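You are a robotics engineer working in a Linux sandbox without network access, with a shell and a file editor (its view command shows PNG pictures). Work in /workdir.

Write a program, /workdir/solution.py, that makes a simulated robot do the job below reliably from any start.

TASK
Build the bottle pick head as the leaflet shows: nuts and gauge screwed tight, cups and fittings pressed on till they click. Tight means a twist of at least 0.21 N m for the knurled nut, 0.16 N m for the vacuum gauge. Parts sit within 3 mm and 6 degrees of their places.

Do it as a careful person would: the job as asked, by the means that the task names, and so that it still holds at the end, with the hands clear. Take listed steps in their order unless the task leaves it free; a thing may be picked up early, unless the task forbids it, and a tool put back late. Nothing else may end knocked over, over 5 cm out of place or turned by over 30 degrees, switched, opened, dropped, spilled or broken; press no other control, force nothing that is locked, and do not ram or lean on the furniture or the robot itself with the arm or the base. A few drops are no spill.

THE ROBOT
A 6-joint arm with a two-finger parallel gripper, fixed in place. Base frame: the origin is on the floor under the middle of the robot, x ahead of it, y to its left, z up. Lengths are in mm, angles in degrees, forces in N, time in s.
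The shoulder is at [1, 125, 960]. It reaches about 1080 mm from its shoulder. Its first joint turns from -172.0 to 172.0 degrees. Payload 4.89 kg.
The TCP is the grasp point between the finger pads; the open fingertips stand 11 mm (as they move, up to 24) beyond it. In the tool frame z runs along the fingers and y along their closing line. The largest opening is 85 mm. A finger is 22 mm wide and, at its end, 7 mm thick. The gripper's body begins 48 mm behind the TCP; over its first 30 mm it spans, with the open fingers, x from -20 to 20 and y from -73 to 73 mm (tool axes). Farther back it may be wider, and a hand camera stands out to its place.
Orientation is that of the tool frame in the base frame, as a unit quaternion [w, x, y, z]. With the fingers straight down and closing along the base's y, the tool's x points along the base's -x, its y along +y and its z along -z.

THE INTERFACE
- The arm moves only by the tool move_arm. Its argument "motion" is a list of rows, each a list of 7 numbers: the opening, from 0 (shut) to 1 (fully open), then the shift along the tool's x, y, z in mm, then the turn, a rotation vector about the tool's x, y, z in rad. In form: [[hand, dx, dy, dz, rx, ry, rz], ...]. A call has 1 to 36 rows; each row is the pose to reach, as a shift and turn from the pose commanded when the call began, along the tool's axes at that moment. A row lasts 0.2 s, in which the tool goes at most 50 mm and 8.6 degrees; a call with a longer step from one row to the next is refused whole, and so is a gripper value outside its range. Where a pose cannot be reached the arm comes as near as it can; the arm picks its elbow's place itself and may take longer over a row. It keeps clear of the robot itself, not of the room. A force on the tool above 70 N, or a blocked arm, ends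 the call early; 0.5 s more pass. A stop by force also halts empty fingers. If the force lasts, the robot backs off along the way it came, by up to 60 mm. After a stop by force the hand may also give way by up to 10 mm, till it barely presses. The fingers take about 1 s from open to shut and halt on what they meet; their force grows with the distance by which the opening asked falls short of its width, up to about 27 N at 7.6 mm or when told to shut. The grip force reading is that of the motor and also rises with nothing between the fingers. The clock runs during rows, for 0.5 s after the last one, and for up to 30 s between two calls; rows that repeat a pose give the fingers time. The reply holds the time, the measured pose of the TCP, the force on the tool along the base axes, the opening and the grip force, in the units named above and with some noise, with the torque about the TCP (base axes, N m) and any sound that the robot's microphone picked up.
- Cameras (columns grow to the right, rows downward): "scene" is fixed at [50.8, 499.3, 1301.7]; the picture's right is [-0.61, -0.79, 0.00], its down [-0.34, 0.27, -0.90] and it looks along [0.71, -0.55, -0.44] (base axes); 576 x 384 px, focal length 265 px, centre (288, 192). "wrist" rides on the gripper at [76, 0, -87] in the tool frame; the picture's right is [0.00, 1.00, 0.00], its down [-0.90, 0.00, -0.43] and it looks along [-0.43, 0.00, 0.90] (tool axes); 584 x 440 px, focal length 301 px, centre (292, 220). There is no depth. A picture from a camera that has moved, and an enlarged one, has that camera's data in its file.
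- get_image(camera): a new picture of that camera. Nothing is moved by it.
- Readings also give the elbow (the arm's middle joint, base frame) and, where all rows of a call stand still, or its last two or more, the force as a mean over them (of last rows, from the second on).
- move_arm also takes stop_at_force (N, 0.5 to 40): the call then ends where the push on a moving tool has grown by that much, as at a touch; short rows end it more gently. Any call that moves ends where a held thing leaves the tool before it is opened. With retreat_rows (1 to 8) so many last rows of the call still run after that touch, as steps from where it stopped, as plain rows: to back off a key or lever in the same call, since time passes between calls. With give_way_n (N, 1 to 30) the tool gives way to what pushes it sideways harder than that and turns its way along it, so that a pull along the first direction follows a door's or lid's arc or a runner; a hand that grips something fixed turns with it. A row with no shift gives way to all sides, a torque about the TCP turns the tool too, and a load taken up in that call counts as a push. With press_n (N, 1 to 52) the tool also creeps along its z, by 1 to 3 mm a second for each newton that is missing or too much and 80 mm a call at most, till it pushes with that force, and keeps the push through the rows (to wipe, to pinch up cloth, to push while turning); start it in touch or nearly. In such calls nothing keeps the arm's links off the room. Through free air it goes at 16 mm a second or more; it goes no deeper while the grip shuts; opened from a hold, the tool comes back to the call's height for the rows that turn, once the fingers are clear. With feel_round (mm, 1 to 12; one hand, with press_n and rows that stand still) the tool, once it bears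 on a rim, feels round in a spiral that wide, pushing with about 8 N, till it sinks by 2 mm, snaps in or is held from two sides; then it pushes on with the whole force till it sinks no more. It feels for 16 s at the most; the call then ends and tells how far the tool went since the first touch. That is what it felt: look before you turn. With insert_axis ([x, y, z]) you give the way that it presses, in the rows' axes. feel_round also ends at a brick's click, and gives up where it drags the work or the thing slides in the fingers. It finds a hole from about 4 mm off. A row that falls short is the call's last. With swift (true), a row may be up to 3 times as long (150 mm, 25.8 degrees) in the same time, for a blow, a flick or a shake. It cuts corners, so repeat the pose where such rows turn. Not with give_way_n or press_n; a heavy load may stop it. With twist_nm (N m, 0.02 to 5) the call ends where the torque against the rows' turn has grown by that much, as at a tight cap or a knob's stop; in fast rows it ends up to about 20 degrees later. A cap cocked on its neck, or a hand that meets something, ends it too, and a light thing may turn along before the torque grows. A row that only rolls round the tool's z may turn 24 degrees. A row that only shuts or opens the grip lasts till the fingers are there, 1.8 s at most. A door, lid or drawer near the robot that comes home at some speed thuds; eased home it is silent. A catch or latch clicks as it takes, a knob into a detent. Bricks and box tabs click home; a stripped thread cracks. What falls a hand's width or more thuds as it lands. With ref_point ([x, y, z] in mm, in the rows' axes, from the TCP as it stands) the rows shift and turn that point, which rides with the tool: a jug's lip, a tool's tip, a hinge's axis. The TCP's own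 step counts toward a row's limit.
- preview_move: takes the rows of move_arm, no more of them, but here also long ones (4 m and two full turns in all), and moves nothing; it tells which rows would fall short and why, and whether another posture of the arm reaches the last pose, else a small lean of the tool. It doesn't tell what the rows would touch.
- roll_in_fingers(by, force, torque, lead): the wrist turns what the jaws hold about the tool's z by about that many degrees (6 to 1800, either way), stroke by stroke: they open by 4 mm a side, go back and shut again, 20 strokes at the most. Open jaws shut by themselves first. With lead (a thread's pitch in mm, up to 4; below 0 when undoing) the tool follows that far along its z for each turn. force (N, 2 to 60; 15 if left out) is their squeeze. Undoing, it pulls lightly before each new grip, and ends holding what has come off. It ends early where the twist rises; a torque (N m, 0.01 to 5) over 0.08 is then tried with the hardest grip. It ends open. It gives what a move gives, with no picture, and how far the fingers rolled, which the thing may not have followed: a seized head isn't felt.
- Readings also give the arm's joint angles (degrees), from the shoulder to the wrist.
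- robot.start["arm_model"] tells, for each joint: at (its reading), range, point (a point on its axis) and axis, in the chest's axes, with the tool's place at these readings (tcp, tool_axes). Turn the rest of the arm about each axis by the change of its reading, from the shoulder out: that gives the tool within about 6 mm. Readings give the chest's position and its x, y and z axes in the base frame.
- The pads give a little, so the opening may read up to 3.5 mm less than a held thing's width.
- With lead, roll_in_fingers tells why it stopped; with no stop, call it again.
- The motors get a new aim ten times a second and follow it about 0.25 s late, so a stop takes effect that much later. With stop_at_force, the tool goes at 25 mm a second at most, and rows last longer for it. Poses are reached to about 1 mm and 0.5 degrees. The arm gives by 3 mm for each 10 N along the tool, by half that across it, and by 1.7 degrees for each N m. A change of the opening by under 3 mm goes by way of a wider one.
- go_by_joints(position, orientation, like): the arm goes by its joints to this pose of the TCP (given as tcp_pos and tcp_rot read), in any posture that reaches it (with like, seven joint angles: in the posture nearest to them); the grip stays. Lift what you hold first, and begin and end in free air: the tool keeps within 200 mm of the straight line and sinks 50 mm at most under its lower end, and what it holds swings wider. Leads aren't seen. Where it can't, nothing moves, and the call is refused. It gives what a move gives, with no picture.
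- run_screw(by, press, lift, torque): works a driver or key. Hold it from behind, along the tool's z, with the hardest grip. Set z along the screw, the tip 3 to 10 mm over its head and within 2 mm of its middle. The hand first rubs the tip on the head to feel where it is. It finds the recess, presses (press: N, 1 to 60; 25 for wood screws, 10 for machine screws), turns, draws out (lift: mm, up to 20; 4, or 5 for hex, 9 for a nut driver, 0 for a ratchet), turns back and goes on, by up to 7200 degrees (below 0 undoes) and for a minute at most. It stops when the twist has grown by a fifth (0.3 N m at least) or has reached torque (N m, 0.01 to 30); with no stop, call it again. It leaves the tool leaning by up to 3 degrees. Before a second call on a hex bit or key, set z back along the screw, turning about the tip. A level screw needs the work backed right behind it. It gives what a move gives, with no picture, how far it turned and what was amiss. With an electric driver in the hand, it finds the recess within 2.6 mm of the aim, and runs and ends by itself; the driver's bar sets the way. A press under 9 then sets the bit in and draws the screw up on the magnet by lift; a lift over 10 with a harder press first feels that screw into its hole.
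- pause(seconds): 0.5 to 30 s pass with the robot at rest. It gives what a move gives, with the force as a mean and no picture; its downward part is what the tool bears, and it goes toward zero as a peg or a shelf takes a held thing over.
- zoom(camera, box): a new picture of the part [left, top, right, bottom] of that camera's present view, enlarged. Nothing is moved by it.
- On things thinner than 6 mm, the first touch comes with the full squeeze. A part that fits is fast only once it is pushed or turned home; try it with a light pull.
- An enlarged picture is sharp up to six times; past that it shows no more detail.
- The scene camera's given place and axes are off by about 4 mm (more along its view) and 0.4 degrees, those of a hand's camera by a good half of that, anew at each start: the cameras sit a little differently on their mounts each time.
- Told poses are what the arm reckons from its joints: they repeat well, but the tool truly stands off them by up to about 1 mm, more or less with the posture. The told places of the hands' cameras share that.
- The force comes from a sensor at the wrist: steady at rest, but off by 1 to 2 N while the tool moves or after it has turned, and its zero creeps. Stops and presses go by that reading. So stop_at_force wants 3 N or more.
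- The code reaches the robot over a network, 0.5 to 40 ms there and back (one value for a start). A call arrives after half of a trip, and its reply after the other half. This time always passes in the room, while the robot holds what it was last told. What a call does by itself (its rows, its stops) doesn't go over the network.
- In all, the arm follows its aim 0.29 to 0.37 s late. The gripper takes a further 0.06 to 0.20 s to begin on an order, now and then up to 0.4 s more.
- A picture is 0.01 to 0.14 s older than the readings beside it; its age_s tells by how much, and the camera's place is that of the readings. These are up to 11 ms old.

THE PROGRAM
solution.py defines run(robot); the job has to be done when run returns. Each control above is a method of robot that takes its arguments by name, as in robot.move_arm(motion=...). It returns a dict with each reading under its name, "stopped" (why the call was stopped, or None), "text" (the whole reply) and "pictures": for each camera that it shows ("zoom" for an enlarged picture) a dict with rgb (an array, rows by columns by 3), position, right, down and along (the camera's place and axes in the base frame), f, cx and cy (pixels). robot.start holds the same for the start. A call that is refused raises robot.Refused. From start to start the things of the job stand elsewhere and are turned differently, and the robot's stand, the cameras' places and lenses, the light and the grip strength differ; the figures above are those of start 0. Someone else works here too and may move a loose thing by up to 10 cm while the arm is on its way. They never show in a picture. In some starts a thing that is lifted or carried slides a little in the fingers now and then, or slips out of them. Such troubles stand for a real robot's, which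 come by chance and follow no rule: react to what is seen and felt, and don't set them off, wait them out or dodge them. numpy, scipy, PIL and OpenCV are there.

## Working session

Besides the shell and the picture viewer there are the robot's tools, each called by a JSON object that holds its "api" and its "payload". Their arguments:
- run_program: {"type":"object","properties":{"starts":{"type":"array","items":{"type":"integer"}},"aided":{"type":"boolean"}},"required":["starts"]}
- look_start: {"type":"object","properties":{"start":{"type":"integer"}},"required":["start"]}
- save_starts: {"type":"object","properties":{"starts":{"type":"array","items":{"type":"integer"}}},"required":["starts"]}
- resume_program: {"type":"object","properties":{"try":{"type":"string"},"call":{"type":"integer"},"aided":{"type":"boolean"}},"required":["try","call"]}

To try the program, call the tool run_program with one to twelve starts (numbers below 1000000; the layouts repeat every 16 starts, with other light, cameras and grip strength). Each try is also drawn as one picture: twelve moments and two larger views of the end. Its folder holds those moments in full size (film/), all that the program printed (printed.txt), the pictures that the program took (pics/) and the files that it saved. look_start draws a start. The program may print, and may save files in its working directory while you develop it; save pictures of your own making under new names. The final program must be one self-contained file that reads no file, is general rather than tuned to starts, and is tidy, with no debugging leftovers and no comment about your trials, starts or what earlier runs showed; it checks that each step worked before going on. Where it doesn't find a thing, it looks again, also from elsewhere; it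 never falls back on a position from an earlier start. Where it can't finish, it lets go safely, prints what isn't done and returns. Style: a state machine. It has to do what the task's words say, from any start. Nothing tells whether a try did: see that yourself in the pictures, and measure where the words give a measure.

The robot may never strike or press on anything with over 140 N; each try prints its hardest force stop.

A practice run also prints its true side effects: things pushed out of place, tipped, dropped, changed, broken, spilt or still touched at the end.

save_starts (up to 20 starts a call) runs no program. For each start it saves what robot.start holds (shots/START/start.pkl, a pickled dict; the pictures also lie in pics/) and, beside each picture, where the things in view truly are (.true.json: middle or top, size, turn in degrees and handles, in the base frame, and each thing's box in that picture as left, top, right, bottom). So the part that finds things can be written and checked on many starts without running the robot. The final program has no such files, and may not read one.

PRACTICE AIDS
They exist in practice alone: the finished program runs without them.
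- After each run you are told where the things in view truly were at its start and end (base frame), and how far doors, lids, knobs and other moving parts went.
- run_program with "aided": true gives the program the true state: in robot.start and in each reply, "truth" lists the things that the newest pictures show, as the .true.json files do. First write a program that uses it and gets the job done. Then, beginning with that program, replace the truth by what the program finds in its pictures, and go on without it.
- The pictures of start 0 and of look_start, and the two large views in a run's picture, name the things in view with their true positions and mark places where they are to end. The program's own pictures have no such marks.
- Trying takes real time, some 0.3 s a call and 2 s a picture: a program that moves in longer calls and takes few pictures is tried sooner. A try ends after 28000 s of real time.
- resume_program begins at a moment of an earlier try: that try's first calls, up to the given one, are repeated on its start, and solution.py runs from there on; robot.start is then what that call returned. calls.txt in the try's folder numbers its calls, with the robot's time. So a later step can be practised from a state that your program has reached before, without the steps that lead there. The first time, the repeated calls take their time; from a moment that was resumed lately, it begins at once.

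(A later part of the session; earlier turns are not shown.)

```bash
cd /workdir && cat src/a_core.py src/b_shapes.py
```

```text
"""Builds the bottle pick head as its leaflet shows.

Lengths are in mm and angles in degrees.  The job is a state machine (class
Job, at the end).  The sections before it hold the geometry, the arm, the
shapes of the things, the vision, the planner and the hand's skills.
"""
import enum
import itertools
from dataclasses import dataclass, field
from functools import cached_property, lru_cache

import cv2
import numpy as np
from scipy.ndimage import gaussian_filter1d, maximum_filter1d
from scipy.optimize import least_squares
from scipy.sparse.csgraph import dijkstra
from scipy.spatial.transform import Rotation


class Trouble(Exception):
    """A step did not go as planned."""


# ---------------------------------------------------------------- geometry

X, Y, Z = np.eye(3)
DOWN = np.diag([-1.0, 1.0, -1.0])


def vec(*values):
    return np.array(values, float)


def norm(v):
    return np.sqrt(dot(v, v))


def dot(a, b):
    return np.einsum("...i,...i", a, b)


def unit(v):
    return v / np.maximum(norm(v), 1e-9)[..., None]


def level(v):
    return v * vec(1, 1, 0)


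def angle(a, b):
    return np.degrees(np.arccos(np.clip(dot(unit(a), unit(b)), -1, 1)))


def heading(v):
    return np.degrees(np.arctan2(v[1], v[0]))


def direction(yaw, tilt=90.0):
    """Unit vectors that lean from the vertical by tilt toward the heading yaw."""
    yaw, tilt = np.radians(np.broadcast_arrays(yaw, tilt))
    return np.stack([np.sin(tilt) * np.cos(yaw), np.sin(tilt) * np.sin(yaw), np.cos(tilt)], -1)


def circle(count):
    return level(direction(np.arange(count) * 360 / count))


def turn(axis, degrees):
    return cv2.Rodrigues(unit(axis) * np.radians(degrees))[0]


def swing(a, b):
    """The shortest rotation that takes direction a to direction b."""
    normal = np.cross(a, b)
    return turn(normal if norm(normal) > 1e-8 else np.cross(a, vec(0.6, 0.8, 0)), angle(a, b))


def lattice(*ranges):
    return np.stack(np.meshgrid(*ranges, indexing="ij"), -1).astype(float)


@dataclass
class Pose:
    p: np.ndarray
    R: np.ndarray = field(default_factory=lambda: np.eye(3))

    @property
    def axis(self):
        return self.R[:, 2]

    @property
    def inverse(self):
        return Pose(-self.p @ self.R, self.R.T)

    def __matmul__(self, other):
        return Pose(self.out(other.p), self.R @ other.R)

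    def out(self, local):
        return self.p + np.asarray(local, float) @ self.R.T

    def into(self, point):
        return (np.asarray(point, float) - self.p) @ self.R

    def at(self, *local):
        return Pose(self.out(local), self.R)

    def shifted(self, shift):
        return Pose(self.p + shift, self.R)

    def turned(self, rotation, about):
        return Pose(about + rotation @ (self.p - about), rotation @ self.R)

    def rotvec_to(self, other):
        return Rotation.from_matrix(self.R.T @ other.R).as_rotvec()

    def near(self, other, slack):
        """Whether another pose is within so many mm and degrees."""
        return max(norm(other.p - self.p), np.degrees(norm(self.rotvec_to(other)))) < slack

    def toward(self, other, share):
        return Pose(self.p + share * (other.p - self.p), self.R @ cv2.Rodrigues(share * self.rotvec_to(other))[0])

    def steps_to(self, other, step, turn_step=7.5):
        """Evenly spaced poses after this one, up to and with the other."""
        count = int(max(norm(other.p - self.p) / step, np.degrees(norm(self.rotvec_to(other))) / turn_step)) + 1
        return [self.toward(other, k / count) for k in range(1, count + 1)]


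# --------------------------------------------------------------------- arm

UPPER_ARM, FOREARM, SIDE_OFFSET, WRIST_LINK, TOOL_LENGTH = 425.0, 392.0, 134.0, 100.0, 242.2
FULL_OPENING, LINK_RADIUS = 85.0, 70.0
CAMERA = Pose(vec(76.0, 0, -87.15), turn(Y, -25.486) @ turn(Z, 90))


def fingertip(opening):
    """How far the fingertips stand beyond the TCP."""
    return np.sqrt(57.2 ** 2 - (opening / 2 - 5) ** 2) - 32.6


def tool_axes(yaw, along=-Z):
    """Fingers pointing along a direction, with the camera looking toward the heading yaw."""
    return swing(-Z, along) @ turn(Z, yaw) @ DOWN


class Arm:
    """Moves the tool to poses in the base frame and keeps the last readings.

    Rows count from the commanded pose, which is not told and differs a little
    from the measured one, as the joints stick; aim is the estimate of it.
    """

    def __init__(self, robot):
        self.robot = robot
        model = robot.start["arm_model"]
        self.base = np.add(robot.start["chest position"], model["point"][0])
        self.limits = np.delete(np.array(model["range"], float), 2, 0)
        self.reply = robot.start
        self.bias = np.zeros(3)
        self.aim, self.doubt = self.pose, 1.0
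        self.opening = min(self.width, FULL_OPENING)

    @property
    def pose(self):
        w, x, y, z = self.reply["tcp_rot"]
        return Pose(self.bias + self.reply["tcp_pos"], Rotation.from_quat([x, y, z, w]).as_matrix())

    @property
    def width(self):
        return self.reply["grip_width"]

    def rebase(self, offset):
        """Shifts the readings, so that they agree with the places told for the camera."""
        self.bias, self.aim = self.bias + offset, self.aim.shifted(offset)

    def solve(self, pose):
        """Joint angles for a pose (elbow up), and the chain of points from the elbow to the wrist."""
        x, y, z = pose.R.T
        wrist = pose.p - TOOL_LENGTH * z - self.base
        q1 = np.arctan2(wrist[1], wrist[0]) - np.arcsin(min(1, SIDE_OFFSET / norm(wrist[:2])))
        ahead, left = vec(np.cos(q1), np.sin(q1), 0), vec(-np.sin(q1), np.cos(q1), 0)
        link = unit((z @ ahead) * Z - z[2] * ahead)
        fore = wrist - WRIST_LINK * link
        r, h = fore @ ahead, fore[2]
        q3 = np.arccos(min(1, (r * r + h * h - UPPER_ARM ** 2 - FOREARM ** 2) / (2 * UPPER_ARM * FOREARM)))
        q2 = np.arctan2(r, h) - np.arctan2(FOREARM * np.sin(q3), UPPER_ARM + FOREARM * np.cos(q3))
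        q4 = q2 + q3 + np.arctan2(link[2], link @ ahead)
        joints = np.degrees([q1, q2, q3, q4, np.arccos(z @ left), np.arctan2(link @ y, -link @ x)])
        elbow = UPPER_ARM * (np.sin(q2) * ahead + np.cos(q2) * Z)
        return joints, self.base + np.array([elbow, fore - 127 * left, fore, wrist])

    def links(self, pose):
        """Points along the forearm's end and the wrist."""
        elbow, *chain = self.solve(pose)[1]
        chain = [0.3 * elbow + 0.7 * chain[0], *chain]
        return np.vstack([np.linspace(a, b, 3) for a, b in zip(chain, chain[1:])])

    def reaches(self, pose, spare=12.0):
        joints, chain = self.solve(pose)
        return bool(np.all(joints > self.limits[:, 0] + spare) and np.all(joints < self.limits[:, 1] - spare)
                    and abs(joints[4] - 90) < 80 - spare and norm(level(chain[2] - self.base)) > 200 + 3 * spare)

    def yaw_of(self, pose):
        """The yaw of tool_axes, counted so that the last joint does not pass its ends between two of them."""
        yaw = heading(swing(pose.axis, -Z) @ -pose.R[:, 0])
        joints = self.solve(pose)[0]
        return yaw + 360 * round((joints[0] - joints[5] - yaw) / 360)

    def sweep(self, goal, step, via=()):
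        """Poses on straight lines by way of some places to a goal; the wrist turns the way that its joints allow."""
        start, yaws = self.aim, (self.yaw_of(self.aim), self.yaw_of(goal))
        corners = np.array([start.p, *(level(place) + goal.p[2] * Z for place in via), goal.p])
        along = np.append(0, np.cumsum(norm(np.diff(corners, axis=0))))
        count = int(max(along[-1] / step, np.hypot(yaws[1] - yaws[0], angle(start.axis, goal.axis)) / 7)) + 1
        return [Pose(vec(*(np.interp(share * along[-1], along, values) for values in corners.T)),
                     tool_axes(np.interp(share, (0, 1), yaws), start.axis + share * (goal.axis - start.axis)))
                for share in np.arange(1, count + 1) / count]

    def take(self, reply, aim=None):
        """Keeps a reply and weighs the measured pose against the one aimed at."""
        self.reply = reply
        now = self.pose
        if aim is None or reply["stopped"] or norm(aim.p - now.p) > 3 or norm(aim.rotvec_to(now)) > 0.02:
            self.aim, self.doubt = now, 1.0
        else:
            grown = self.doubt + 0.1 + (norm(aim.p - self.aim.p) / 150) ** 2
            self.doubt = grown / (grown + 1)
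            self.aim = Pose(aim.toward(now, self.doubt).p, aim.toward(now, 0.4).R)
        return reply

    def follow(self, poses, **options):
        """One row for each pose, in as many calls as that takes; ends early if a call is stopped."""
        while poses:
            chunk, poses = (poses, []) if len(poses) <= 36 else (poses[:34] + poses[33:34] * 2, poses[34:])
            rows = [[self.opening / FULL_OPENING, *self.aim.into(q.p), *self.aim.rotvec_to(q)] for q in chunk]
            reply = self.robot.move_arm(motion=np.array(rows).tolist(), **options)
            self.take(reply, None if "press_n" in options else chunk[-1])
            if reply["stopped"] or not self.aim.near(chunk[-1], 5):
                break
        return self.reply

    def move(self, *goals, step=40.0, settle=2, **options):
        legs = zip((self.aim,) + goals, goals)
        return self.follow([q for a, b in legs for q in a.steps_to(b, step)] + [goals[-1]] * settle, **options)

    def grip(self, opening):
        self.opening = float(opening)
        return self.follow([self.aim] * 2)


# ------------------------------------------------------------------ solids

LEAST_GAP, ROOMY_GAP = 1.4, 5.0


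@dataclass
class Solid:
    """A box, or a cylinder round its third axis."""
    pose: Pose
    half: np.ndarray
    round: bool = False

    def skin(self, spacing):
        """Points all over the surface."""
        ticks = [np.linspace(-1, 1, int(2 * h / spacing) + 2) for h in self.half]
        points = lattice(*ticks).reshape(-1, 3)
        points = points[abs(points).max(1) > 0.999]
        if self.round:
            points[:, :2] = unit(points[:, :2]) * abs(points[:, :2]).max(1, keepdims=True)
        return self.pose.out(points * self.half)

    @cached_property
    def fine_skin(self):
        return self.skin(5)

    def hit(self, origin, rays):
        """After how many of their lengths some rays from an origin enter the solid, if they do."""
        origin, rays = self.pose.into(origin), rays @ self.pose.R + 1e-9
        middle, half = -origin / rays, self.half / abs(rays)
        if self.round:
            pace = norm(rays[..., :2])[..., None]
            middle[..., :2] = -(rays[..., :2] @ origin[:2, None]) / pace ** 2
            inside = self.half[0] ** 2 - norm((origin + middle * rays)[..., :2])[..., None] ** 2
            half[..., :2] = np.sign(inside) * np.sqrt(abs(inside)) / pace
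        enter, leave = (middle - half).max(-1), (middle + half).min(-1)
        return np.where((enter < leave) & (enter > 0), enter, np.inf)


def box(frame, *spans):
    low, high = np.sort(np.array(spans, float)).T
    return Solid(frame.at(*(low + high) / 2), (high - low) / 2)


def post(frame, radius, low, high):
    return Solid(frame.at(0, 0, (low + high) / 2), vec(radius, radius, (high - low) / 2), True)


class Solids:
    """Several solids, packed to give many distances at once."""

    def __init__(self, solids):
        self.solids = list(solids)
        self.axes = np.array([s.pose.R.T for s in self.solids], np.float32)
        self.offsets = np.array([s.pose.p @ s.pose.R for s in self.solids], np.float32)[..., None]
        self.halves = np.array([s.half for s in self.solids], np.float32)[..., None]
        self.round = np.array([s.round for s in self.solids])

    def distances(self, points, which=slice(None)):
        """Signed distances, one row for each solid."""
        local = abs(self.axes[which] @ np.reshape(points, (-1, 3)).T.astype(np.float32) - self.offsets[which])
        round_ = self.round[which]
        local[round_, 0] = np.sqrt(np.square(local[round_, :2]).sum(1))
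        local[round_, 1] = 0
        beyond = local - self.halves[which]
        return np.sqrt(np.square(np.maximum(beyond, 0)).sum(1)) + np.minimum(beyond.max(1), 0)

    def gap(self, points):
        """Signed distance of each point from the nearest solid."""
        flat = np.reshape(points, (-1, 3))
        gaps = [self.distances(flat[first:first + 4000]).min(0) for first in range(0, len(flat) + 1, 4000)]
        return np.concatenate(gaps).reshape(np.shape(points)[:-1])

    def gripper_gap(self, poses, opening):
        """The gripper's least distance from the solids at some poses; exact between LEAST_GAP and ROOMY_GAP."""
        patches, radii = gripper_patches(opening)
        rough = self.distances([pose.out(patches[:, 0]) for pose in poses]).reshape(-1, len(poses), len(radii))
        close = rough - radii < ROOMY_GAP
        if rough.min() < LEAST_GAP or not close.any():
            return rough.min()
        points = [pose.out(patches[which].reshape(-1, 3)) for pose, which in zip(poses, close.any(0))]
        return self.distances(np.vstack(points), close.any((1, 2))).min()

    def near(self, points, reach):
        far = self.distances(points).min(1)
        return Solids(s for s, d in zip(self.solids, far) if d <= max(reach, far.min()))


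@lru_cache(None)
def gripper(opening):
    """The solids of the gripper in the tool frame; the last one is the camera."""
    tool, tip, inner = Pose(np.zeros(3)), fingertip(opening), opening / 2
    solids = []
    for side in (tool, Pose(tool.p, turn(Z, 180))):
        finger = side.at(0, inner, tip)
        solids += [box(finger, (-11, 11), (0, 7.5), (-38, 0)), box(finger, (-7.5, 7.5), (7, 14.5), (-40, -7)),
                   box(finger, (-13.5, 13.5), (2, 22), (-54, -39)), box(finger, (-13.5, 13.5), (16, 32), (-57, -45))]
        hinge = vec(0, 62 + opening / 17, -69 - opening / 4.25)
        for a, b, half_width in ((vec(0, inner + 26, tip - 51), hinge, 7), (vec(0, 30, -88), hinge, 7),
                                 (vec(0, inner + 8, tip - 46), vec(0, 13, -78), 18)):
            link = side @ Pose((a + b) / 2, swing(Z, a - b))
            solids.append(Solid(link, vec(half_width, 6, norm(a - b) / 2 + 5)))
    return solids + [box(tool, (-20, 20), (-20, 20), (-80, -48)), box(tool, (-32, 32), (-42, 42), (-102, -76)),
                     post(tool, 42, -200, -102), box(tool, (-56, -30), (-13, 13), (-120, -84)),
                     box(tool, (40, 98), (-14, 14), (-117, -82))]


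@lru_cache(None)
def gripper_skin(opening, spacing):
    return np.vstack([s.skin(spacing if s.pose.p[2] > -15 else 1.7 * spacing) for s in gripper(opening)])


@lru_cache(None)
def gripper_patches(opening):
    """The gripper's skin cut into small patches, each with its middle point first, and their radii."""
    patches = [gripper_skin(opening, 4)]
    for _ in range(7):
        patches = [half for p in patches for half in np.array_split(p[p[:, np.ptp(p, axis=0).argmax()].argsort()], 2)]
    patches = np.array([np.resize(p[norm(p - p.mean(0)).argsort()], patches[0].shape) for p in patches])
    return patches, norm(patches - patches[:, :1]).max(1)


# ------------------------------------------------------------------ things

OUTLINE_POINTS = 96


def spread(*arrays):
    """OUTLINE_POINTS evenly chosen rows of each array."""
    return [a[np.linspace(0, len(a) - 1, OUTLINE_POINTS).round().astype(int)] for a in arrays]


@dataclass(eq=False)
class Turned:
    """A kind of part that is round about its axis; its pose is that of its middle, upright as when fitted."""
    name: str
    colour: str
    profile: list     # (radius, height) round the half section
    zone: tuple       # heights between which the pads may hold it
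    width: float      # its width there
    rests: tuple      # tilts at which it lies still on a table
    reversible: bool = False
    painted: tuple = (-1, -1)  # the radius and the height beyond which it shows its colour

    @cached_property
    def height(self):
        return max(z for _, z in self.profile)

    @cached_property
    def section(self):
        return np.array(self.profile, float) - [0, self.height / 2]

    @cached_property
    def size(self):
        return norm(self.section).max()

    def solids(self, pose):
        walls = zip(self.section, self.section[1:])
        return [post(pose, max(a[0], b[0]), a[1], b[1]) for a, b in walls if b[1] > a[1]]

    @cached_property
    def skin(self):
        walls = zip(self.section, self.section[1:])
        rings = np.vstack([np.linspace(a, b, int(norm(b - a) / 7) + 2) for a, b in walls if b[1] > a[1]])
        return np.vstack([r * circle(16) + z * Z for r, z in np.unique(rings, axis=0)])

    def first_hits(self, points, sight, steps):
        """Whether each ray, followed through the steps along sight, meets the part, and where it first does."""
        plan = np.zeros((2000, 500), np.uint8)
        cv2.fillPoly(plan, [np.round(self.section * 20 + [0, 1000]).astype(np.int32)], 1)
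        trail = points[:, None] + steps[:, None] * sight
        rows, columns = np.clip(trail[..., 2] * 20 + 1000, 0, 1999), np.clip(norm(trail[..., :2]) * 20, 0, 499)
        inside = cv2.erode(plan, np.ones((5, 5)))[rows.astype(int), columns.astype(int)] > 0
        return inside.any(1), trail[np.arange(len(points)), inside.argmax(1)]

    @lru_cache(None)
    def aspect(self, slope):
        """Edges as seen from an angle to the axis: points, directions, and points inside and outside."""
        sight, points, tangents = direction(0, np.clip(slope, 1, 179)), [], []
        for a, b in zip(self.section, np.roll(self.section, -1, 0)):
            spokes, normal = circle(int(7 * a[0]) + 1), unit(b - a)[::-1] * [1, -1]
            if a[0] > 0:
                points.append(a[0] * spokes + a[1] * Z)
                tangents.append(np.cross(Z, spokes))
            if normal[0] * sight[0] > abs(normal[1] * sight[2]):
                yaw = np.degrees(np.arccos(-normal[1] * sight[2] / (normal[0] * sight[0])))
                for spoke in direction([yaw, -yaw]):
                    points.append(np.linspace(a, b, int(1.6 * norm(b - a)) + 2)[1:-1] @ [spoke, Z])
                    tangents.append(np.tile(unit(b - a) @ [spoke, Z], (len(points[-1]), 1)))
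        points, tangents = np.vstack(points), np.vstack(tangents)
        shown = ~self.first_hits(points, sight, np.arange(0.5, 60, 0.5))[0]
        points, tangents = points[shown], tangents[shown]
        beside = np.vstack(points + vec(1.3, -1.3)[:, None, None] * unit(np.cross(tangents, sight)))
        met, hits = self.first_hits(beside, sight, np.arange(60, -60, -0.5))
        painted = met & (norm(hits[:, :2]) > self.painted[0]) & (hits[:, 2] + self.height / 2 > self.painted[1])
        return np.array(spread(points, tangents, beside[painted if painted.any() else met], beside[~met]), np.float32)

    def outline(self, places, axes, stride):
        """For poses in a camera's frame, the aspects in that camera's axes."""
        axis, sight = axes[:, :, 2], unit(-places)
        side = unit(np.cross(axis, sight + 1e-5))
        slopes, index = np.unique(np.round(angle(axis, sight) / 6).astype(int) * 6, return_inverse=True)
        aspects = np.array([self.aspect(slope)[:, ::stride] for slope in slopes.tolist()])
        return aspects[index] @ np.stack([np.cross(side, axis), side, axis], 1).astype(np.float32)[:, None]


@dataclass(eq=False)
class Plate:
    """A kind of flat thing; its pose is that of its middle, with the second axis along its length."""
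    name: str
    colour: str
    half: np.ndarray
    holes: list = ()   # (u, v, radius)
    pins: list = ()    # (u, v, radius, height)
    rests: tuple = (0,)
    reversible: bool = True

    @cached_property
    def height(self):
        return 2 * self.half[2]

    @cached_property
    def width(self):
        return 2 * self.half[0]

    @cached_property
    def size(self):
        return norm(self.half)

    def solids(self, pose):
        return [Solid(pose, self.half)] + [post(pose.at(u, v, self.half[2]), r, 0, h) for u, v, r, h in self.pins]

    @cached_property
    def skin(self):
        return Solid(Pose(np.zeros(3)), self.half).skin(10)

    @cached_property
    def aspect(self):
        corners = self.half * [[1, 1, 1], [-1, 1, 1], [-1, -1, 1], [1, -1, 1]]
        sides = list(zip(corners, np.roll(corners, -1, 0)))
        points = [np.linspace(a, b, int(2 * norm(b - a) ** 0.5))[1:-1] for a, b in sides]
        tangents = [np.tile(unit(line[1] - line[0]), (len(line), 1)) for line in points]
        rim, inward = np.vstack(points), np.cross(Z, np.vstack(tangents))
        points += [vec(u, v, self.half[2]) + r * circle(12) for u, v, r in self.holes]
        tangents += [np.cross(Z, circle(12))] * len(self.holes)
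        return np.array(spread(np.vstack(points), np.vstack(tangents), rim + 4 * inward, rim - 14 * inward), np.float32)

    def outline(self, places, axes, stride):
        return self.aspect[:, ::stride] @ axes.transpose(0, 2, 1).astype(np.float32)[:, None]


@dataclass(eq=False)
class Thing:
    kind: object
    pose: Pose
    score: float = 0.0

    @cached_property
    def solids(self):
        return self.kind.solids(self.pose)

    @property
    def skin(self):
        return self.pose.out(self.kind.skin)

    @property
    def tilt(self):
        tilt = angle(self.pose.axis, Z)
        return min(tilt, 180 - tilt) if self.kind.reversible else tilt


# The manifold's frame has its origin at the gauge port; u points to the row of seats and v to the blue port.
STEM_PLACES, STUD_PLACES, ROW, TABLE = (78, 26, -26, -78), (140, -140), 50, -52
PORT_SPACING, RING_RADIUS, RING_HEIGHT = 170, 13.9, 0.4

SLEEVE = Turned("spacer sleeve", "dark", [(4.5, 0), (10, 0), (10, 28), (4.5, 28)],
                zone=(0, 28), width=20, rests=(0, 90), reversible=True)
SPRING = Turned("coil spring", "gold", [(6.1, 0), (7.4, 0), (7.4, 23), (6.1, 23)],
                zone=(0, 23), width=15.8, rests=(0, 90), reversible=True)
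STEM = Turned("cup stem", "steel",
              [(0, 0), (3.5, 0), (4.75, 1.5), (4.75, 43.5), (9, 43.5), (9, 50), (6, 50), (6, 81.5), (5, 84),
               (3.8, 84), (3.8, 90), (2.3, 92), (0, 92)],
              zone=(50, 81.5), width=12, rests=(90,))
NUT = Turned("knurled nut", "dark", [(4.2, 0), (8, 0), (8, 4), (13.8, 4), (13.8, 14), (4.2, 14)],
             zone=(4, 14), width=27.5, rests=(0, 90, 180))
CUP = Turned("suction cup", "red",
             [(4, 0), (7.4, 0), (7.4, 10), (16, 13.6), (16, 15), (11, 18.2), (16, 21.1), (16, 22.6), (11, 25),
              (17, 29.5), (2.9, 25.4)],
             zone=(13.6, 29.5), width=33, rests=(0, 58, 88, 180))
RED_FITTING, BLUE_FITTING = (
    Turned(colour + " air fitting", colour,
           [(0, 0), (3.3, 0), (4.75, 1.5), (4.75, 11), (9, 11), (9, 16.5), (8.4, 16.5), (8.4, 36), (2.9, 36),
            (2.9, 20), (0, 20)],
           zone=(16.5, 36), width=17, rests=(0, 90, 180), painted=(-1, 17)) for colour in ("red", "blue"))
GAUGE = Turned("vacuum gauge", "dark",
               [(0, 0), (3.3, 0), (4.75, 1.5), (4.75, 8), (8, 8), (8, 21), (17, 21), (20, 23), (20, 38), (18, 38),
                (0, 38)],
               zone=(23, 38), width=40, rests=(0, 54, 90, 180), painted=(17.8, -1))
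PARTS = (SLEEVE, SPRING, STEM, NUT, CUP, RED_FITTING, BLUE_FITTING, GAUGE)

BAR = Plate("keeper bar", "blue", vec(14, 160, 4),
            [(0, v, 6.5) for v in STEM_PLACES] + [(0, v, 4.5) for v in STUD_PLACES])
STEM_BOARD = Plate("stem board", "white", vec(85, 105, 9), [(60, v, 5.2) for v in STEM_PLACES],
                   [(u, v, 4.2, 9) for u in (-60, 0) for v in STEM_PLACES])
CUP_BOARD = Plate("cup board", "white", vec(88, 100, 9), [(u, 70, 5.2) for u in (-60, 0, 60)],
                  [(u, v, 3.5, 9) for u in (-35, 35) for v in (0, -66)])


def manifold_solids(frame):
    return ([box(frame, (-22, 75), (-165, 165), (-30, 0)), box(frame, (-33, 90), (-90, 90), (TABLE, TABLE + 8)),
             post(frame.at(28, 0, 0), 45, TABLE, -30)]
            + [post(frame.at(u, v, 0), 8, TABLE, TABLE + 15) for u in (-17, 75) for v in (-75, 75)]
            + [post(frame.at(ROW, v, 0), 4, 0, 48) for v in STUD_PLACES])


def rest_solids(bar):
    """The wooden rest, from the pose of the bar that lies on it."""
    return [box(bar.at(0, v, 0), (-24, 24), (-5, 5), (-16, -4)) for v in (-110, 110)] + [
        box(bar, (-5, 5), (-105, 105), (-16, -12))]


def leaflet_solids(foot):
    """The leaning leaflet and its prop, from the middle of its lower edge."""
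    return [box(foot @ Pose(np.zeros(3), turn(Y, 34)), (-3, 25), (-218, 218), (0, 330)),
            box(foot, (20, 200), (-218, 218), (0, 30))]
```

```bash
cd /workdir && cat src/c_vision.py
```

```text
# ---------------------------------------------------------------- pictures

EDGE_DIRECTIONS = 8


def sample(image, pixels):
    """Image values at a two-dimensional array of pixel positions."""
    pixels = np.clip(pixels, -9999, 9999).astype(np.float32)
    return cv2.remap(image, pixels[..., 0], pixels[..., 1], cv2.INTER_LINEAR, borderMode=cv2.BORDER_REPLICATE)


def blurred(image, sigma):
    return cv2.GaussianBlur(image.astype(np.float32), (0, 0), sigma)


def ramp(value, low, high):
    return np.clip((value - low) / (high - low), 0, 1)


def disc(radius):
    return cv2.getStructuringElement(cv2.MORPH_ELLIPSE, (2 * int(radius) + 1,) * 2)


class Edges:
    """The sharp edge points of an image, and the nearest of them for each pixel and direction."""

    def __init__(self, image):
        smooth = blurred(image, 1.0)
        gx, gy = (np.atleast_3d(cv2.Sobel(smooth, -1, *order, scale=0.125)) for order in ((1, 0), (0, 1)))
        xx, yy, xy = dot(gx, gx), dot(gy, gy), dot(gx, gy)
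        slant, size = np.arctan2(2 * xy, xx - yy) / 2, np.sqrt((xx + yy + np.hypot(xx - yy, 2 * xy)) / 2)
        noise = max(np.percentile(size[::4, ::4], 35), 0.3)
        pixels = lattice(*map(np.arange, size.shape))[..., ::-1].astype(np.float32)
        normal = np.stack([np.cos(slant), np.sin(slant)], -1)
        far_before, before, after, far_after = (sample(size, pixels + k * normal) for k in (-3.5, -1, 1, 3.5))
        rise = size - np.minimum(far_before, far_after)
        keep = (size > before) & (size >= after) & (rise > 2.2 * noise) & (rise > 0.4 * size)
        shift = (before - after)[keep] / (before + after - 2 * size)[keep] / 2
        self.points = np.vstack([[-999, -999], pixels[keep] + shift[:, None] * normal[keep]]).astype(np.float32)
        self.strength = np.append(0, ramp(rise[keep] / noise, 1, 6)).astype(np.float32)
        tables = []
        for k in range(EDGE_DIRECTIONS):
            chosen = abs(np.cos(slant[keep] - k * np.pi / EDGE_DIRECTIONS)) < 0.36
            plain = np.ones(size.shape, np.uint8)
            plain[keep] = ~chosen
            labels = cv2.distanceTransformWithLabels(plain, cv2.DIST_L2, 5, labelType=cv2.DIST_LABEL_PIXEL)[1]
            tables.append(np.append(0, 1 + np.flatnonzero(chosen))[labels[::2, ::2]])
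        self.table = np.array(tables, np.min_scalar_type(len(self.points)))

    def nearest(self, directions, pixels):
        column, row = np.moveaxis((pixels / 2 + 0.5).astype(np.int32), -1, 0)
        return self.table.take((directions * self.table.shape[1] + row) * self.table.shape[2] + column, mode="clip")


class View:
    """A picture that the wrist camera took of things at about some distance; screens are solids that hide things."""

    def __init__(self, picture, mount, grey, opening, screens=(), distance=430):
        self.rgb = np.ascontiguousarray(picture["rgb"], np.uint8)
        self.size = np.array(self.rgb.shape[1::-1])
        self.f, self.centre = picture["f"], vec(picture["cx"], picture["cy"]) - 0.5
        axes = np.stack([picture["right"], picture["down"], picture["along"]], 1)
        self.told = Pose(vec(*picture["position"]), Rotation.from_matrix(axes).as_matrix())
        self.tool = self.told @ CAMERA.inverse
        self.fingers = [Solid(self.tool @ s.pose, s.half) for s in gripper(round(opening))[:-4]]
        self.grey, self.usual_scale = grey, self.f / distance
        self.last_colour, self.found_edges = {}, {}
        self.remount(mount)
        self.screen(screens)

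    def screen(self, screens):
        self.screens = [*screens, *self.fingers]
        self.__dict__.pop("depth", None)

    def remount(self, mount):
        self.eye = self.told @ Pose(mount[:3], cv2.Rodrigues(np.radians(mount[3:]))[0])

    def pixels(self, local):
        return self.centre.astype(local.dtype) + self.f * local[..., :2] / np.maximum(local[..., 2:], 1)

    def project(self, points):
        return self.pixels(self.eye.into(points))

    def scale(self, point):
        """Pixels per mm at a point."""
        return self.f / max(self.eye.into(point)[2], 1.0)

    def inside(self, pixels, margin=0):
        middle = (self.size - 1) / 2
        u, v = (abs(pixels[..., k] - float(middle[k])) <= middle[k] - margin for k in (0, 1))
        return u & v

    @cached_property
    def depth(self):
        """For each pixel, the depth of the nearest screen."""
        width, height = self.size
        flat = (lattice(np.arange(0.5, height, 2), np.arange(0.5, width, 2))[..., ::-1] - self.centre) / self.f
        rays = np.dstack([flat, np.ones(flat.shape[:2])]).astype(np.float32)
        depth = np.full(flat.shape[:2], 9999, np.float32)
        for solid in self.screens:
            corners = np.clip(self.project(solid.skin(9999)), 0, self.size).astype(int) // 2
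            (left, top), (right, bottom) = corners.min(0), corners.max(0) + 1
            patch = np.s_[top:bottom, left:right]
            depth[patch] = np.minimum(depth[patch], solid.hit(self.eye.p, rays[patch] @ self.eye.R.T))
        return cv2.resize(depth, (width, height), interpolation=cv2.INTER_NEAREST).ravel()

    def locate(self, local):
        """For points in the camera's frame: their pixels, the indexes of these, and whether they are in sight."""
        pixels = self.pixels(local)
        inside = self.inside(pixels, 2)
        whole = (pixels + 0.5).astype(np.int32)
        index = (whole[..., 1] * self.size[0] + whole[..., 0]) * inside
        return pixels, index, inside & (local[..., 2] < self.depth[index] + 3.5)

    def colour(self, name):
        """How much each pixel has a colour, from 0 to 1, taking the table as grey."""
        if name not in self.last_colour:
            r, g, b = cv2.split((blurred(self.rgb, 0.8) + 4) / (self.grey + 4).astype(np.float32))
            warm, yellow = (r - g) / (r + g), (g - b) / (g + b)
            share = {
                "red": lambda: ramp(warm, 0.18, 0.3),
                "blue": lambda: ramp((b - r) / (b + r), 0.1, 0.25),
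                "dark": lambda: ramp(np.maximum(r, b), 0.75, 0.45),
                "white": lambda: ramp(g, 1.15, 1.4) * ramp(abs(warm) + abs(yellow), 0.3, 0.2),
                "steel": lambda: ramp(abs(warm) + abs(yellow), 0.3, 0.2),
                "gold": lambda: cv2.morphologyEx(ramp(np.minimum(yellow, 2.2 * (yellow - warm)), 0.1, 0.3),
                                                 cv2.MORPH_CLOSE, disc(3.5 * self.usual_scale)),
            }[name]()
            self.last_colour = {name: share}
        return self.last_colour[name]

    def edges(self, colour):
        """The picture's edges; where a spring's turns are told apart, its closed outline is added."""
        closed = colour == "gold" and self.usual_scale > 2.5
        if closed not in self.found_edges:
            self.found_edges[closed] = Edges(np.dstack([self.rgb, 150 * self.colour(colour)]) if closed else self.rgb)
        return self.found_edges[closed]


# ---------------------------------------------------------- finding things

class Fit:
    """Poses of one kind of thing, compared with its outline in some views, all at once."""

    def __init__(self, kind, views, places, axes):
        self.kind, self.views = kind, views
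        self.places, self.axes = np.array(places, float), np.array(axes, float)
        self.moved = np.zeros((len(self.places), 6))

    def matches(self, stride):
        """For each view, the poses in it, their outlines and how far the picture's edges are from these."""
        for view in self.views:
            local = view.eye.into(self.places).astype(np.float32)
            shown = np.flatnonzero(view.inside(view.pixels(local), -0.5 * self.kind.size * view.usual_scale))
            for first in range(0, len(shown), 1000):
                which = shown[first:first + 1000]
                outline = self.kind.outline(local[which], view.eye.R.T @ self.axes[which], stride)
                points, tangents = outline[:, 0] + local[which, None], outline[:, 1]
                pixels, _, seen = view.locate(points)
                normals = np.cross(points, tangents)
                slant = np.arctan2(normals[..., 0], -normals[..., 1]) * (EDGE_DIRECTIONS / np.pi)
                edges = view.edges(self.kind.colour)
                nearest = edges.nearest(np.rint(slant).astype(np.int32) % EDGE_DIRECTIONS, pixels)
                gap, normals, mm = edges.points[nearest] - pixels, unit(normals), points[..., 2] / view.f
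                off = dot(gap, normals[..., :2]) * mm
                far = np.maximum(abs(off), (norm(gap) - 1.4) * mm)
                yield view, which, outline, normals, off, far, seen, edges.strength[nearest]

    def scores(self, tolerance, stride=1):
        """For each pose, the share of its outline that lies on edges on all sides, weighed by its colour."""
        sides, tints = np.zeros((len(self.places), 2, 4)), np.zeros((3, len(self.places)))
        across = circle(8)[:4] @ swing(-Z, sum(view.eye.axis for view in self.views)).T
        for view, which, outline, normals, _, far, seen, strength in self.matches(stride):
            facing = np.square(np.square(normals @ (across @ view.eye.R).T.astype(np.float32)))
            matched = seen * strength * np.exp(-0.5 * (far / tolerance) ** 2)
            sides[which] += np.stack([matched, 0.1 + 0.9 * seen], 1) @ facing / seen.shape[1]
            _, index, clear = view.locate(outline[:, 2:] + view.eye.into(self.places[which, None, None]))
            colour = view.colour(self.kind.colour).ravel()[index] * clear
            tints[:, which] += np.mean([colour[:, 0], colour[:, 1], clear[:, 0]], 2)
        shares, (inner, outer, clear) = sides[:, 0] / (sides[:, 1] + 0.07), tints
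        colour = (inner - (0.4 * outer if self.kind.colour != "steel" else 0)) / (clear + 0.01)
        return (shares.min(1) + shares.mean(1)) / 2 * (0.25 + 0.75 * ramp(colour, 0, 0.6))

    def keep(self, which):
        self.places, self.axes, self.moved = self.places[which], self.axes[which], self.moved[which]

    def keep_best(self, count, tolerance, stride, each):
        """Keeps the best poses, but only so many in each small square of the table."""
        order = np.argsort(-self.scores(tolerance, stride))
        squares = np.floor(self.places[order, :2] / 12) @ [1, 1000]
        grouped = np.argsort(squares, kind="stable")
        rank = np.arange(len(order)) - np.searchsorted(squares[grouped], squares[grouped])
        self.keep(order[np.sort(grouped[rank < each])[:count]])

    def refine(self, tolerances, freedom, frame=np.eye(3), stride=1):
        """Draws the poses onto the edges; freedom is how far they may shift and turn along a frame's axes."""
        turned = np.kron(np.eye(2), frame)
        stiffness = turned @ np.diag(np.r_[freedom[:3], np.radians(freedom[3:])] ** -2.0) @ turned.T
        for tolerance in tolerances:
            system, pull = np.tile(stiffness, (len(self.places), 1, 1)), -self.moved @ stiffness
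            for view, which, outline, normals, off, far, seen, strength in self.matches(stride):
                slopes = np.dstack([normals @ view.eye.R.T, np.cross(outline[:, 0], normals) @ view.eye.R.T])
                weight = 0.2 * stride * seen * strength / (tolerance + far ** 2 / tolerance) ** 2
                weighted = (slopes * weight[..., None]).transpose(0, 2, 1)
                system[which] += weighted @ slopes
                pull[which] += (weighted @ off[..., None])[..., 0]
            step = np.linalg.solve(system, pull[..., None])[..., 0]
            self.moved += step
            self.places += step[:, :3]
            self.axes = Rotation.from_rotvec(step[:, 3:]).as_matrix() @ self.axes

    def things(self, tolerance):
        found = [Thing(self.kind, Pose(p, R), s) for p, R, s in zip(self.places, self.axes, self.scores(tolerance))]
        return sorted(found, key=lambda thing: -thing.score)


def likely_places(kind, views, places):
    """Those places round which most views show edges of all directions, and the kind's colour."""
    votes, reach = np.zeros(len(places)), min(kind.size, 0.75 * kind.width + 2)
    for view in views:
        pixels, index, seen = view.locate(view.eye.into(places))
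        if seen.any():
            edges, radius = view.edges(kind.colour), reach * view.scale(places[seen].mean(0))
            nearest = edges.nearest(np.arange(EDGE_DIRECTIONS)[:, None], pixels[seen])
            ringed = (norm(edges.points[nearest] - pixels[seen]) < radius).sum(0) >= EDGE_DIRECTIONS - 1
            tinted = cv2.blur(view.colour(kind.colour), (int(1.4 * radius),) * 2).ravel()[index[seen]]
            votes[seen] += np.where(ringed & (tinted > (0.05 if kind is GAUGE else 0.25)), 1, -1)
    places = places[votes > 0]
    return places[np.unique(np.floor(places / min(kind.size / 4.5, 6)), axis=0, return_index=True)[1]]


def resting_axes(kind):
    """Ways in which a part may stand, lie or lean, and how high its middle then is, to within a few mm."""
    axes = []
    for tilt in np.linspace(0, 90, 4) if kind.reversible else np.linspace(0, 180, 15 if kind is STEM else 7):
        count = int((1.1 * kind.size + 3) * np.sin(np.radians(tilt))) + 1
        axes += [turn(Z, yaw) @ turn(Y, tilt) for yaw in np.arange(count) * 360 / count]
    axes = np.array(axes)
    return axes, -(axes[:, 2] @ kind.skin.T).min(1)


def find_parts(kind, views, spots, tolerance, count=250):
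    """The best poses of a kind of part that rests on one of the spots."""
    (axes, lifts), fit = resting_axes(kind), Fit(kind, views, np.empty((0, 3)), np.empty((0, 3, 3)))
    layers = (lifts - lifts.min()) // 10
    for alike in (layers == layer for layer in np.unique(layers)):
        middles = likely_places(kind, views, spots + lifts[alike].mean() * Z)
        for some in np.array_split(middles, len(middles) * alike.sum() // 50000 + 1):
            places = some[:, None] + (lifts[alike] - lifts[alike].mean())[:, None] * Z
            fit = Fit(kind, views, np.vstack([fit.places, *places]), np.vstack([fit.axes] + len(some) * [axes[alike]]))
            fit.keep_best(8 * count, 2.0, 6, 60)
    fit.refine((2.5, 1.8), (4, 4, 2, 15, 15, 15), stride=3)
    fit.keep_best(count, 1.0, 2, 12)
    fit.refine(np.geomspace(1.5, tolerance, 6), (6, 6, 2, 20, 20, 20))
    return fit.things(tolerance)


def merit(find, solids):
    """A find's score, lessened if it would float or be sunk in something."""
    gap = solids.gap(find.skin).min()
    return find.score * (1 - 0.4 * ramp(-gap, 1.2, 4) - 0.3 * ramp(gap, 1.8, 4))


def overlap(thing, other):
    apart = norm(other.pose.p - thing.pose.p)
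    if apart > other.kind.size + thing.kind.size:
        return False
    return apart < 9 or Solids(other.solids).gap(thing.pose.out(0.7 * thing.kind.skin[::3])).min() < -0.5


def distinct(things, taken=()):
    """The best of the things, without those that would share their room with a better one."""
    kept = []
    for thing in sorted(things, key=lambda thing: -thing.score):
        if not any(overlap(thing, other) for other in [*taken, *kept]):
            kept.append(thing)
    return kept


def plan_view(views, points, colour):
    """For a level grid of points, how much they have a colour: from -1 to 1, and 0 where no view shows them."""
    total, count = np.zeros((2,) + points.shape[:2], np.float32)
    for view in views:
        _, index, seen = view.locate(view.eye.into(points))
        total += seen * (2 * view.colour(colour).ravel()[index] - 1)
        count += seen
    return total / (count + 0.01)


def find_patches(views, frame, colour, half, span, border, yaws=45):
    """Poses of rectangles of a colour in a frame's plane; border gives the width of the plain strips round them."""
    points = frame.out(lattice(np.arange(*span, 3), np.arange(-600, 600, 3), [0])[:, :, 0])
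    plan, offsets = plan_view(views, points, colour), lattice(*[np.arange(-240, 241, 3)] * 2)
    found = []
    for yaw in np.arange(-yaws, yaws, 1.5):
        local = offsets @ turn(Z, yaw)[:2, :2]
        inner = np.all(abs(local) < half[:2], -1)
        outer = np.all((-local < half[:2] + border[0]) & (local < half[:2] + border[1]), -1) & ~inner
        inner &= np.any(abs(local) > half[:2] - 20, -1)
        match = cv2.filter2D(plan, -1, (inner / inner.sum() - outer / outer.sum()) / 2, borderType=cv2.BORDER_CONSTANT)
        peaks = (match == cv2.dilate(match, np.ones((25, 25)))) & (match > 0.3)
        found += [(score, Pose(p, frame.R @ turn(Z, yaw))) for score, p in zip(match[peaks], points[peaks])]
    return [pose for _, pose in sorted(found, key=lambda pair: -pair[0])]


def find_plate(kind, views, frame, top):
    """The best poses of a flat thing whose upper face is at about a height in the manifold's frame."""
    yaws, freedom = (90, (10, 10, 4, 5, 5, 10)) if kind is BAR else (45, (10, 10, 1, 0.1, 0.1, 10))
    faces = find_patches(views, frame.at(0, 0, top), kind.colour, kind.half, (-240, 280), (15, 15), yaws)
    if not faces:
        return []
    fit = Fit(kind, views, [face.p - kind.half[2] * Z for face in faces], [face.R for face in faces])
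    fit.refine(np.geomspace(3, 0.5, 7), freedom)
    return fit.things(0.6)[:1]


def find_leaflet(views, frame):
    """The middle of the leaflet's lower edge, as a list of one pose or none."""
    strips = find_patches(views, frame.at(0, 0, TABLE), "white", vec(20, 210), (100, 480), (20, vec(0, 20)))
    return [strip.at(-20, 0, 0) for strip in strips[:1]]


def find_rings(views, centre):
    """The blue and the red ring round the manifold's ports, if both lie at about the height of a point."""
    ticks = np.arange(-450, 450, 1.5)
    points, offsets = centre + lattice(ticks, ticks, [0])[:, :, 0], lattice(*[np.arange(-13, 14) * 1.5] * 2)
    best, radius = np.zeros((2,) + points.shape[:2]), norm(offsets)
    for view in views:
        (r, _, b), pixels = cv2.split(blurred(view.rgb, 0.7) + 8), view.project(points)
        redness, contrasts = sample((r - b) / (r + b), pixels), []
        for spoke, beside in itertools.product(circle(6), (6, 17.5)):
            on, off = ((unit(offsets) @ spoke[:2] > 0.8) & (abs(radius - middle) < 1.6) for middle in (11.8, beside))
            contrasts.append(cv2.filter2D(redness, -1, on / on.sum() - off / off.sum()))
        best = np.maximum(best, np.array([-np.max(contrasts, 0), np.min(contrasts, 0)]) * view.inside(pixels, 12))
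    rings = np.array([points.reshape(-1, 3)[match.argmax()] for match in best])
    spacing, eye = norm(rings[0] - rings[1]), views[0].eye.p
    if best.max((1, 2)).min() > 0.12 and abs(spacing - PORT_SPACING) < 25:
        return eye + (rings - eye) * PORT_SPACING / spacing
    return None


def ring_pixel(view, centre, red):
    """The pixel of the middle of a ring that lies near a point, or None if it isn't clearly seen."""
    r, _, b = cv2.split(blurred(view.rgb, 1.0))
    spokes, radius = circle(72), RING_RADIUS
    design = np.c_[spokes[:, :2], np.ones(len(spokes))]
    for reach in (9, 2, 0.8):
        radii = np.arange(radius - reach, radius + reach, 0.03)
        values = sample(r - b if red else b - r, view.project(centre + spokes[:, None] * radii[:, None]))
        edge = radii[gaussian_filter1d(values, 6, axis=1, order=1, mode="nearest").argmin(1)]
        fit = least_squares(lambda x: design @ x - edge, [0, 0, radius], loss="soft_l1", f_scale=0.05)
        centre, radius = centre + vec(*fit.x[:2], 0), fit.x[2]
    clear = abs(radius - RING_RADIUS) < 0.8 and np.median(abs(fit.fun)) < 0.15
    return view.project(centre) if clear else None


def adjust(sightings, rings):
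    """The camera's offset on its mount and the rings' places that best explain where the rings were seen."""
    def errors(x):
        mount, places = x[:6], x[6:].reshape(2, 3)
        misses = []
        for view, ring, pixel in sightings:
            view.remount(mount)
            misses += list((view.project(places[ring]) - pixel) / view.f * 180)
        return np.r_[misses, mount[:3] * 0.04, mount[3:] * 0.4, np.diff(places[:, 2]), 0.01 * (places - rings).ravel()]

    x = least_squares(errors, np.r_[np.zeros(6), rings.ravel()], loss="soft_l1", f_scale=0.3).x
    return x[:6], x[6:].reshape(2, 3)
```

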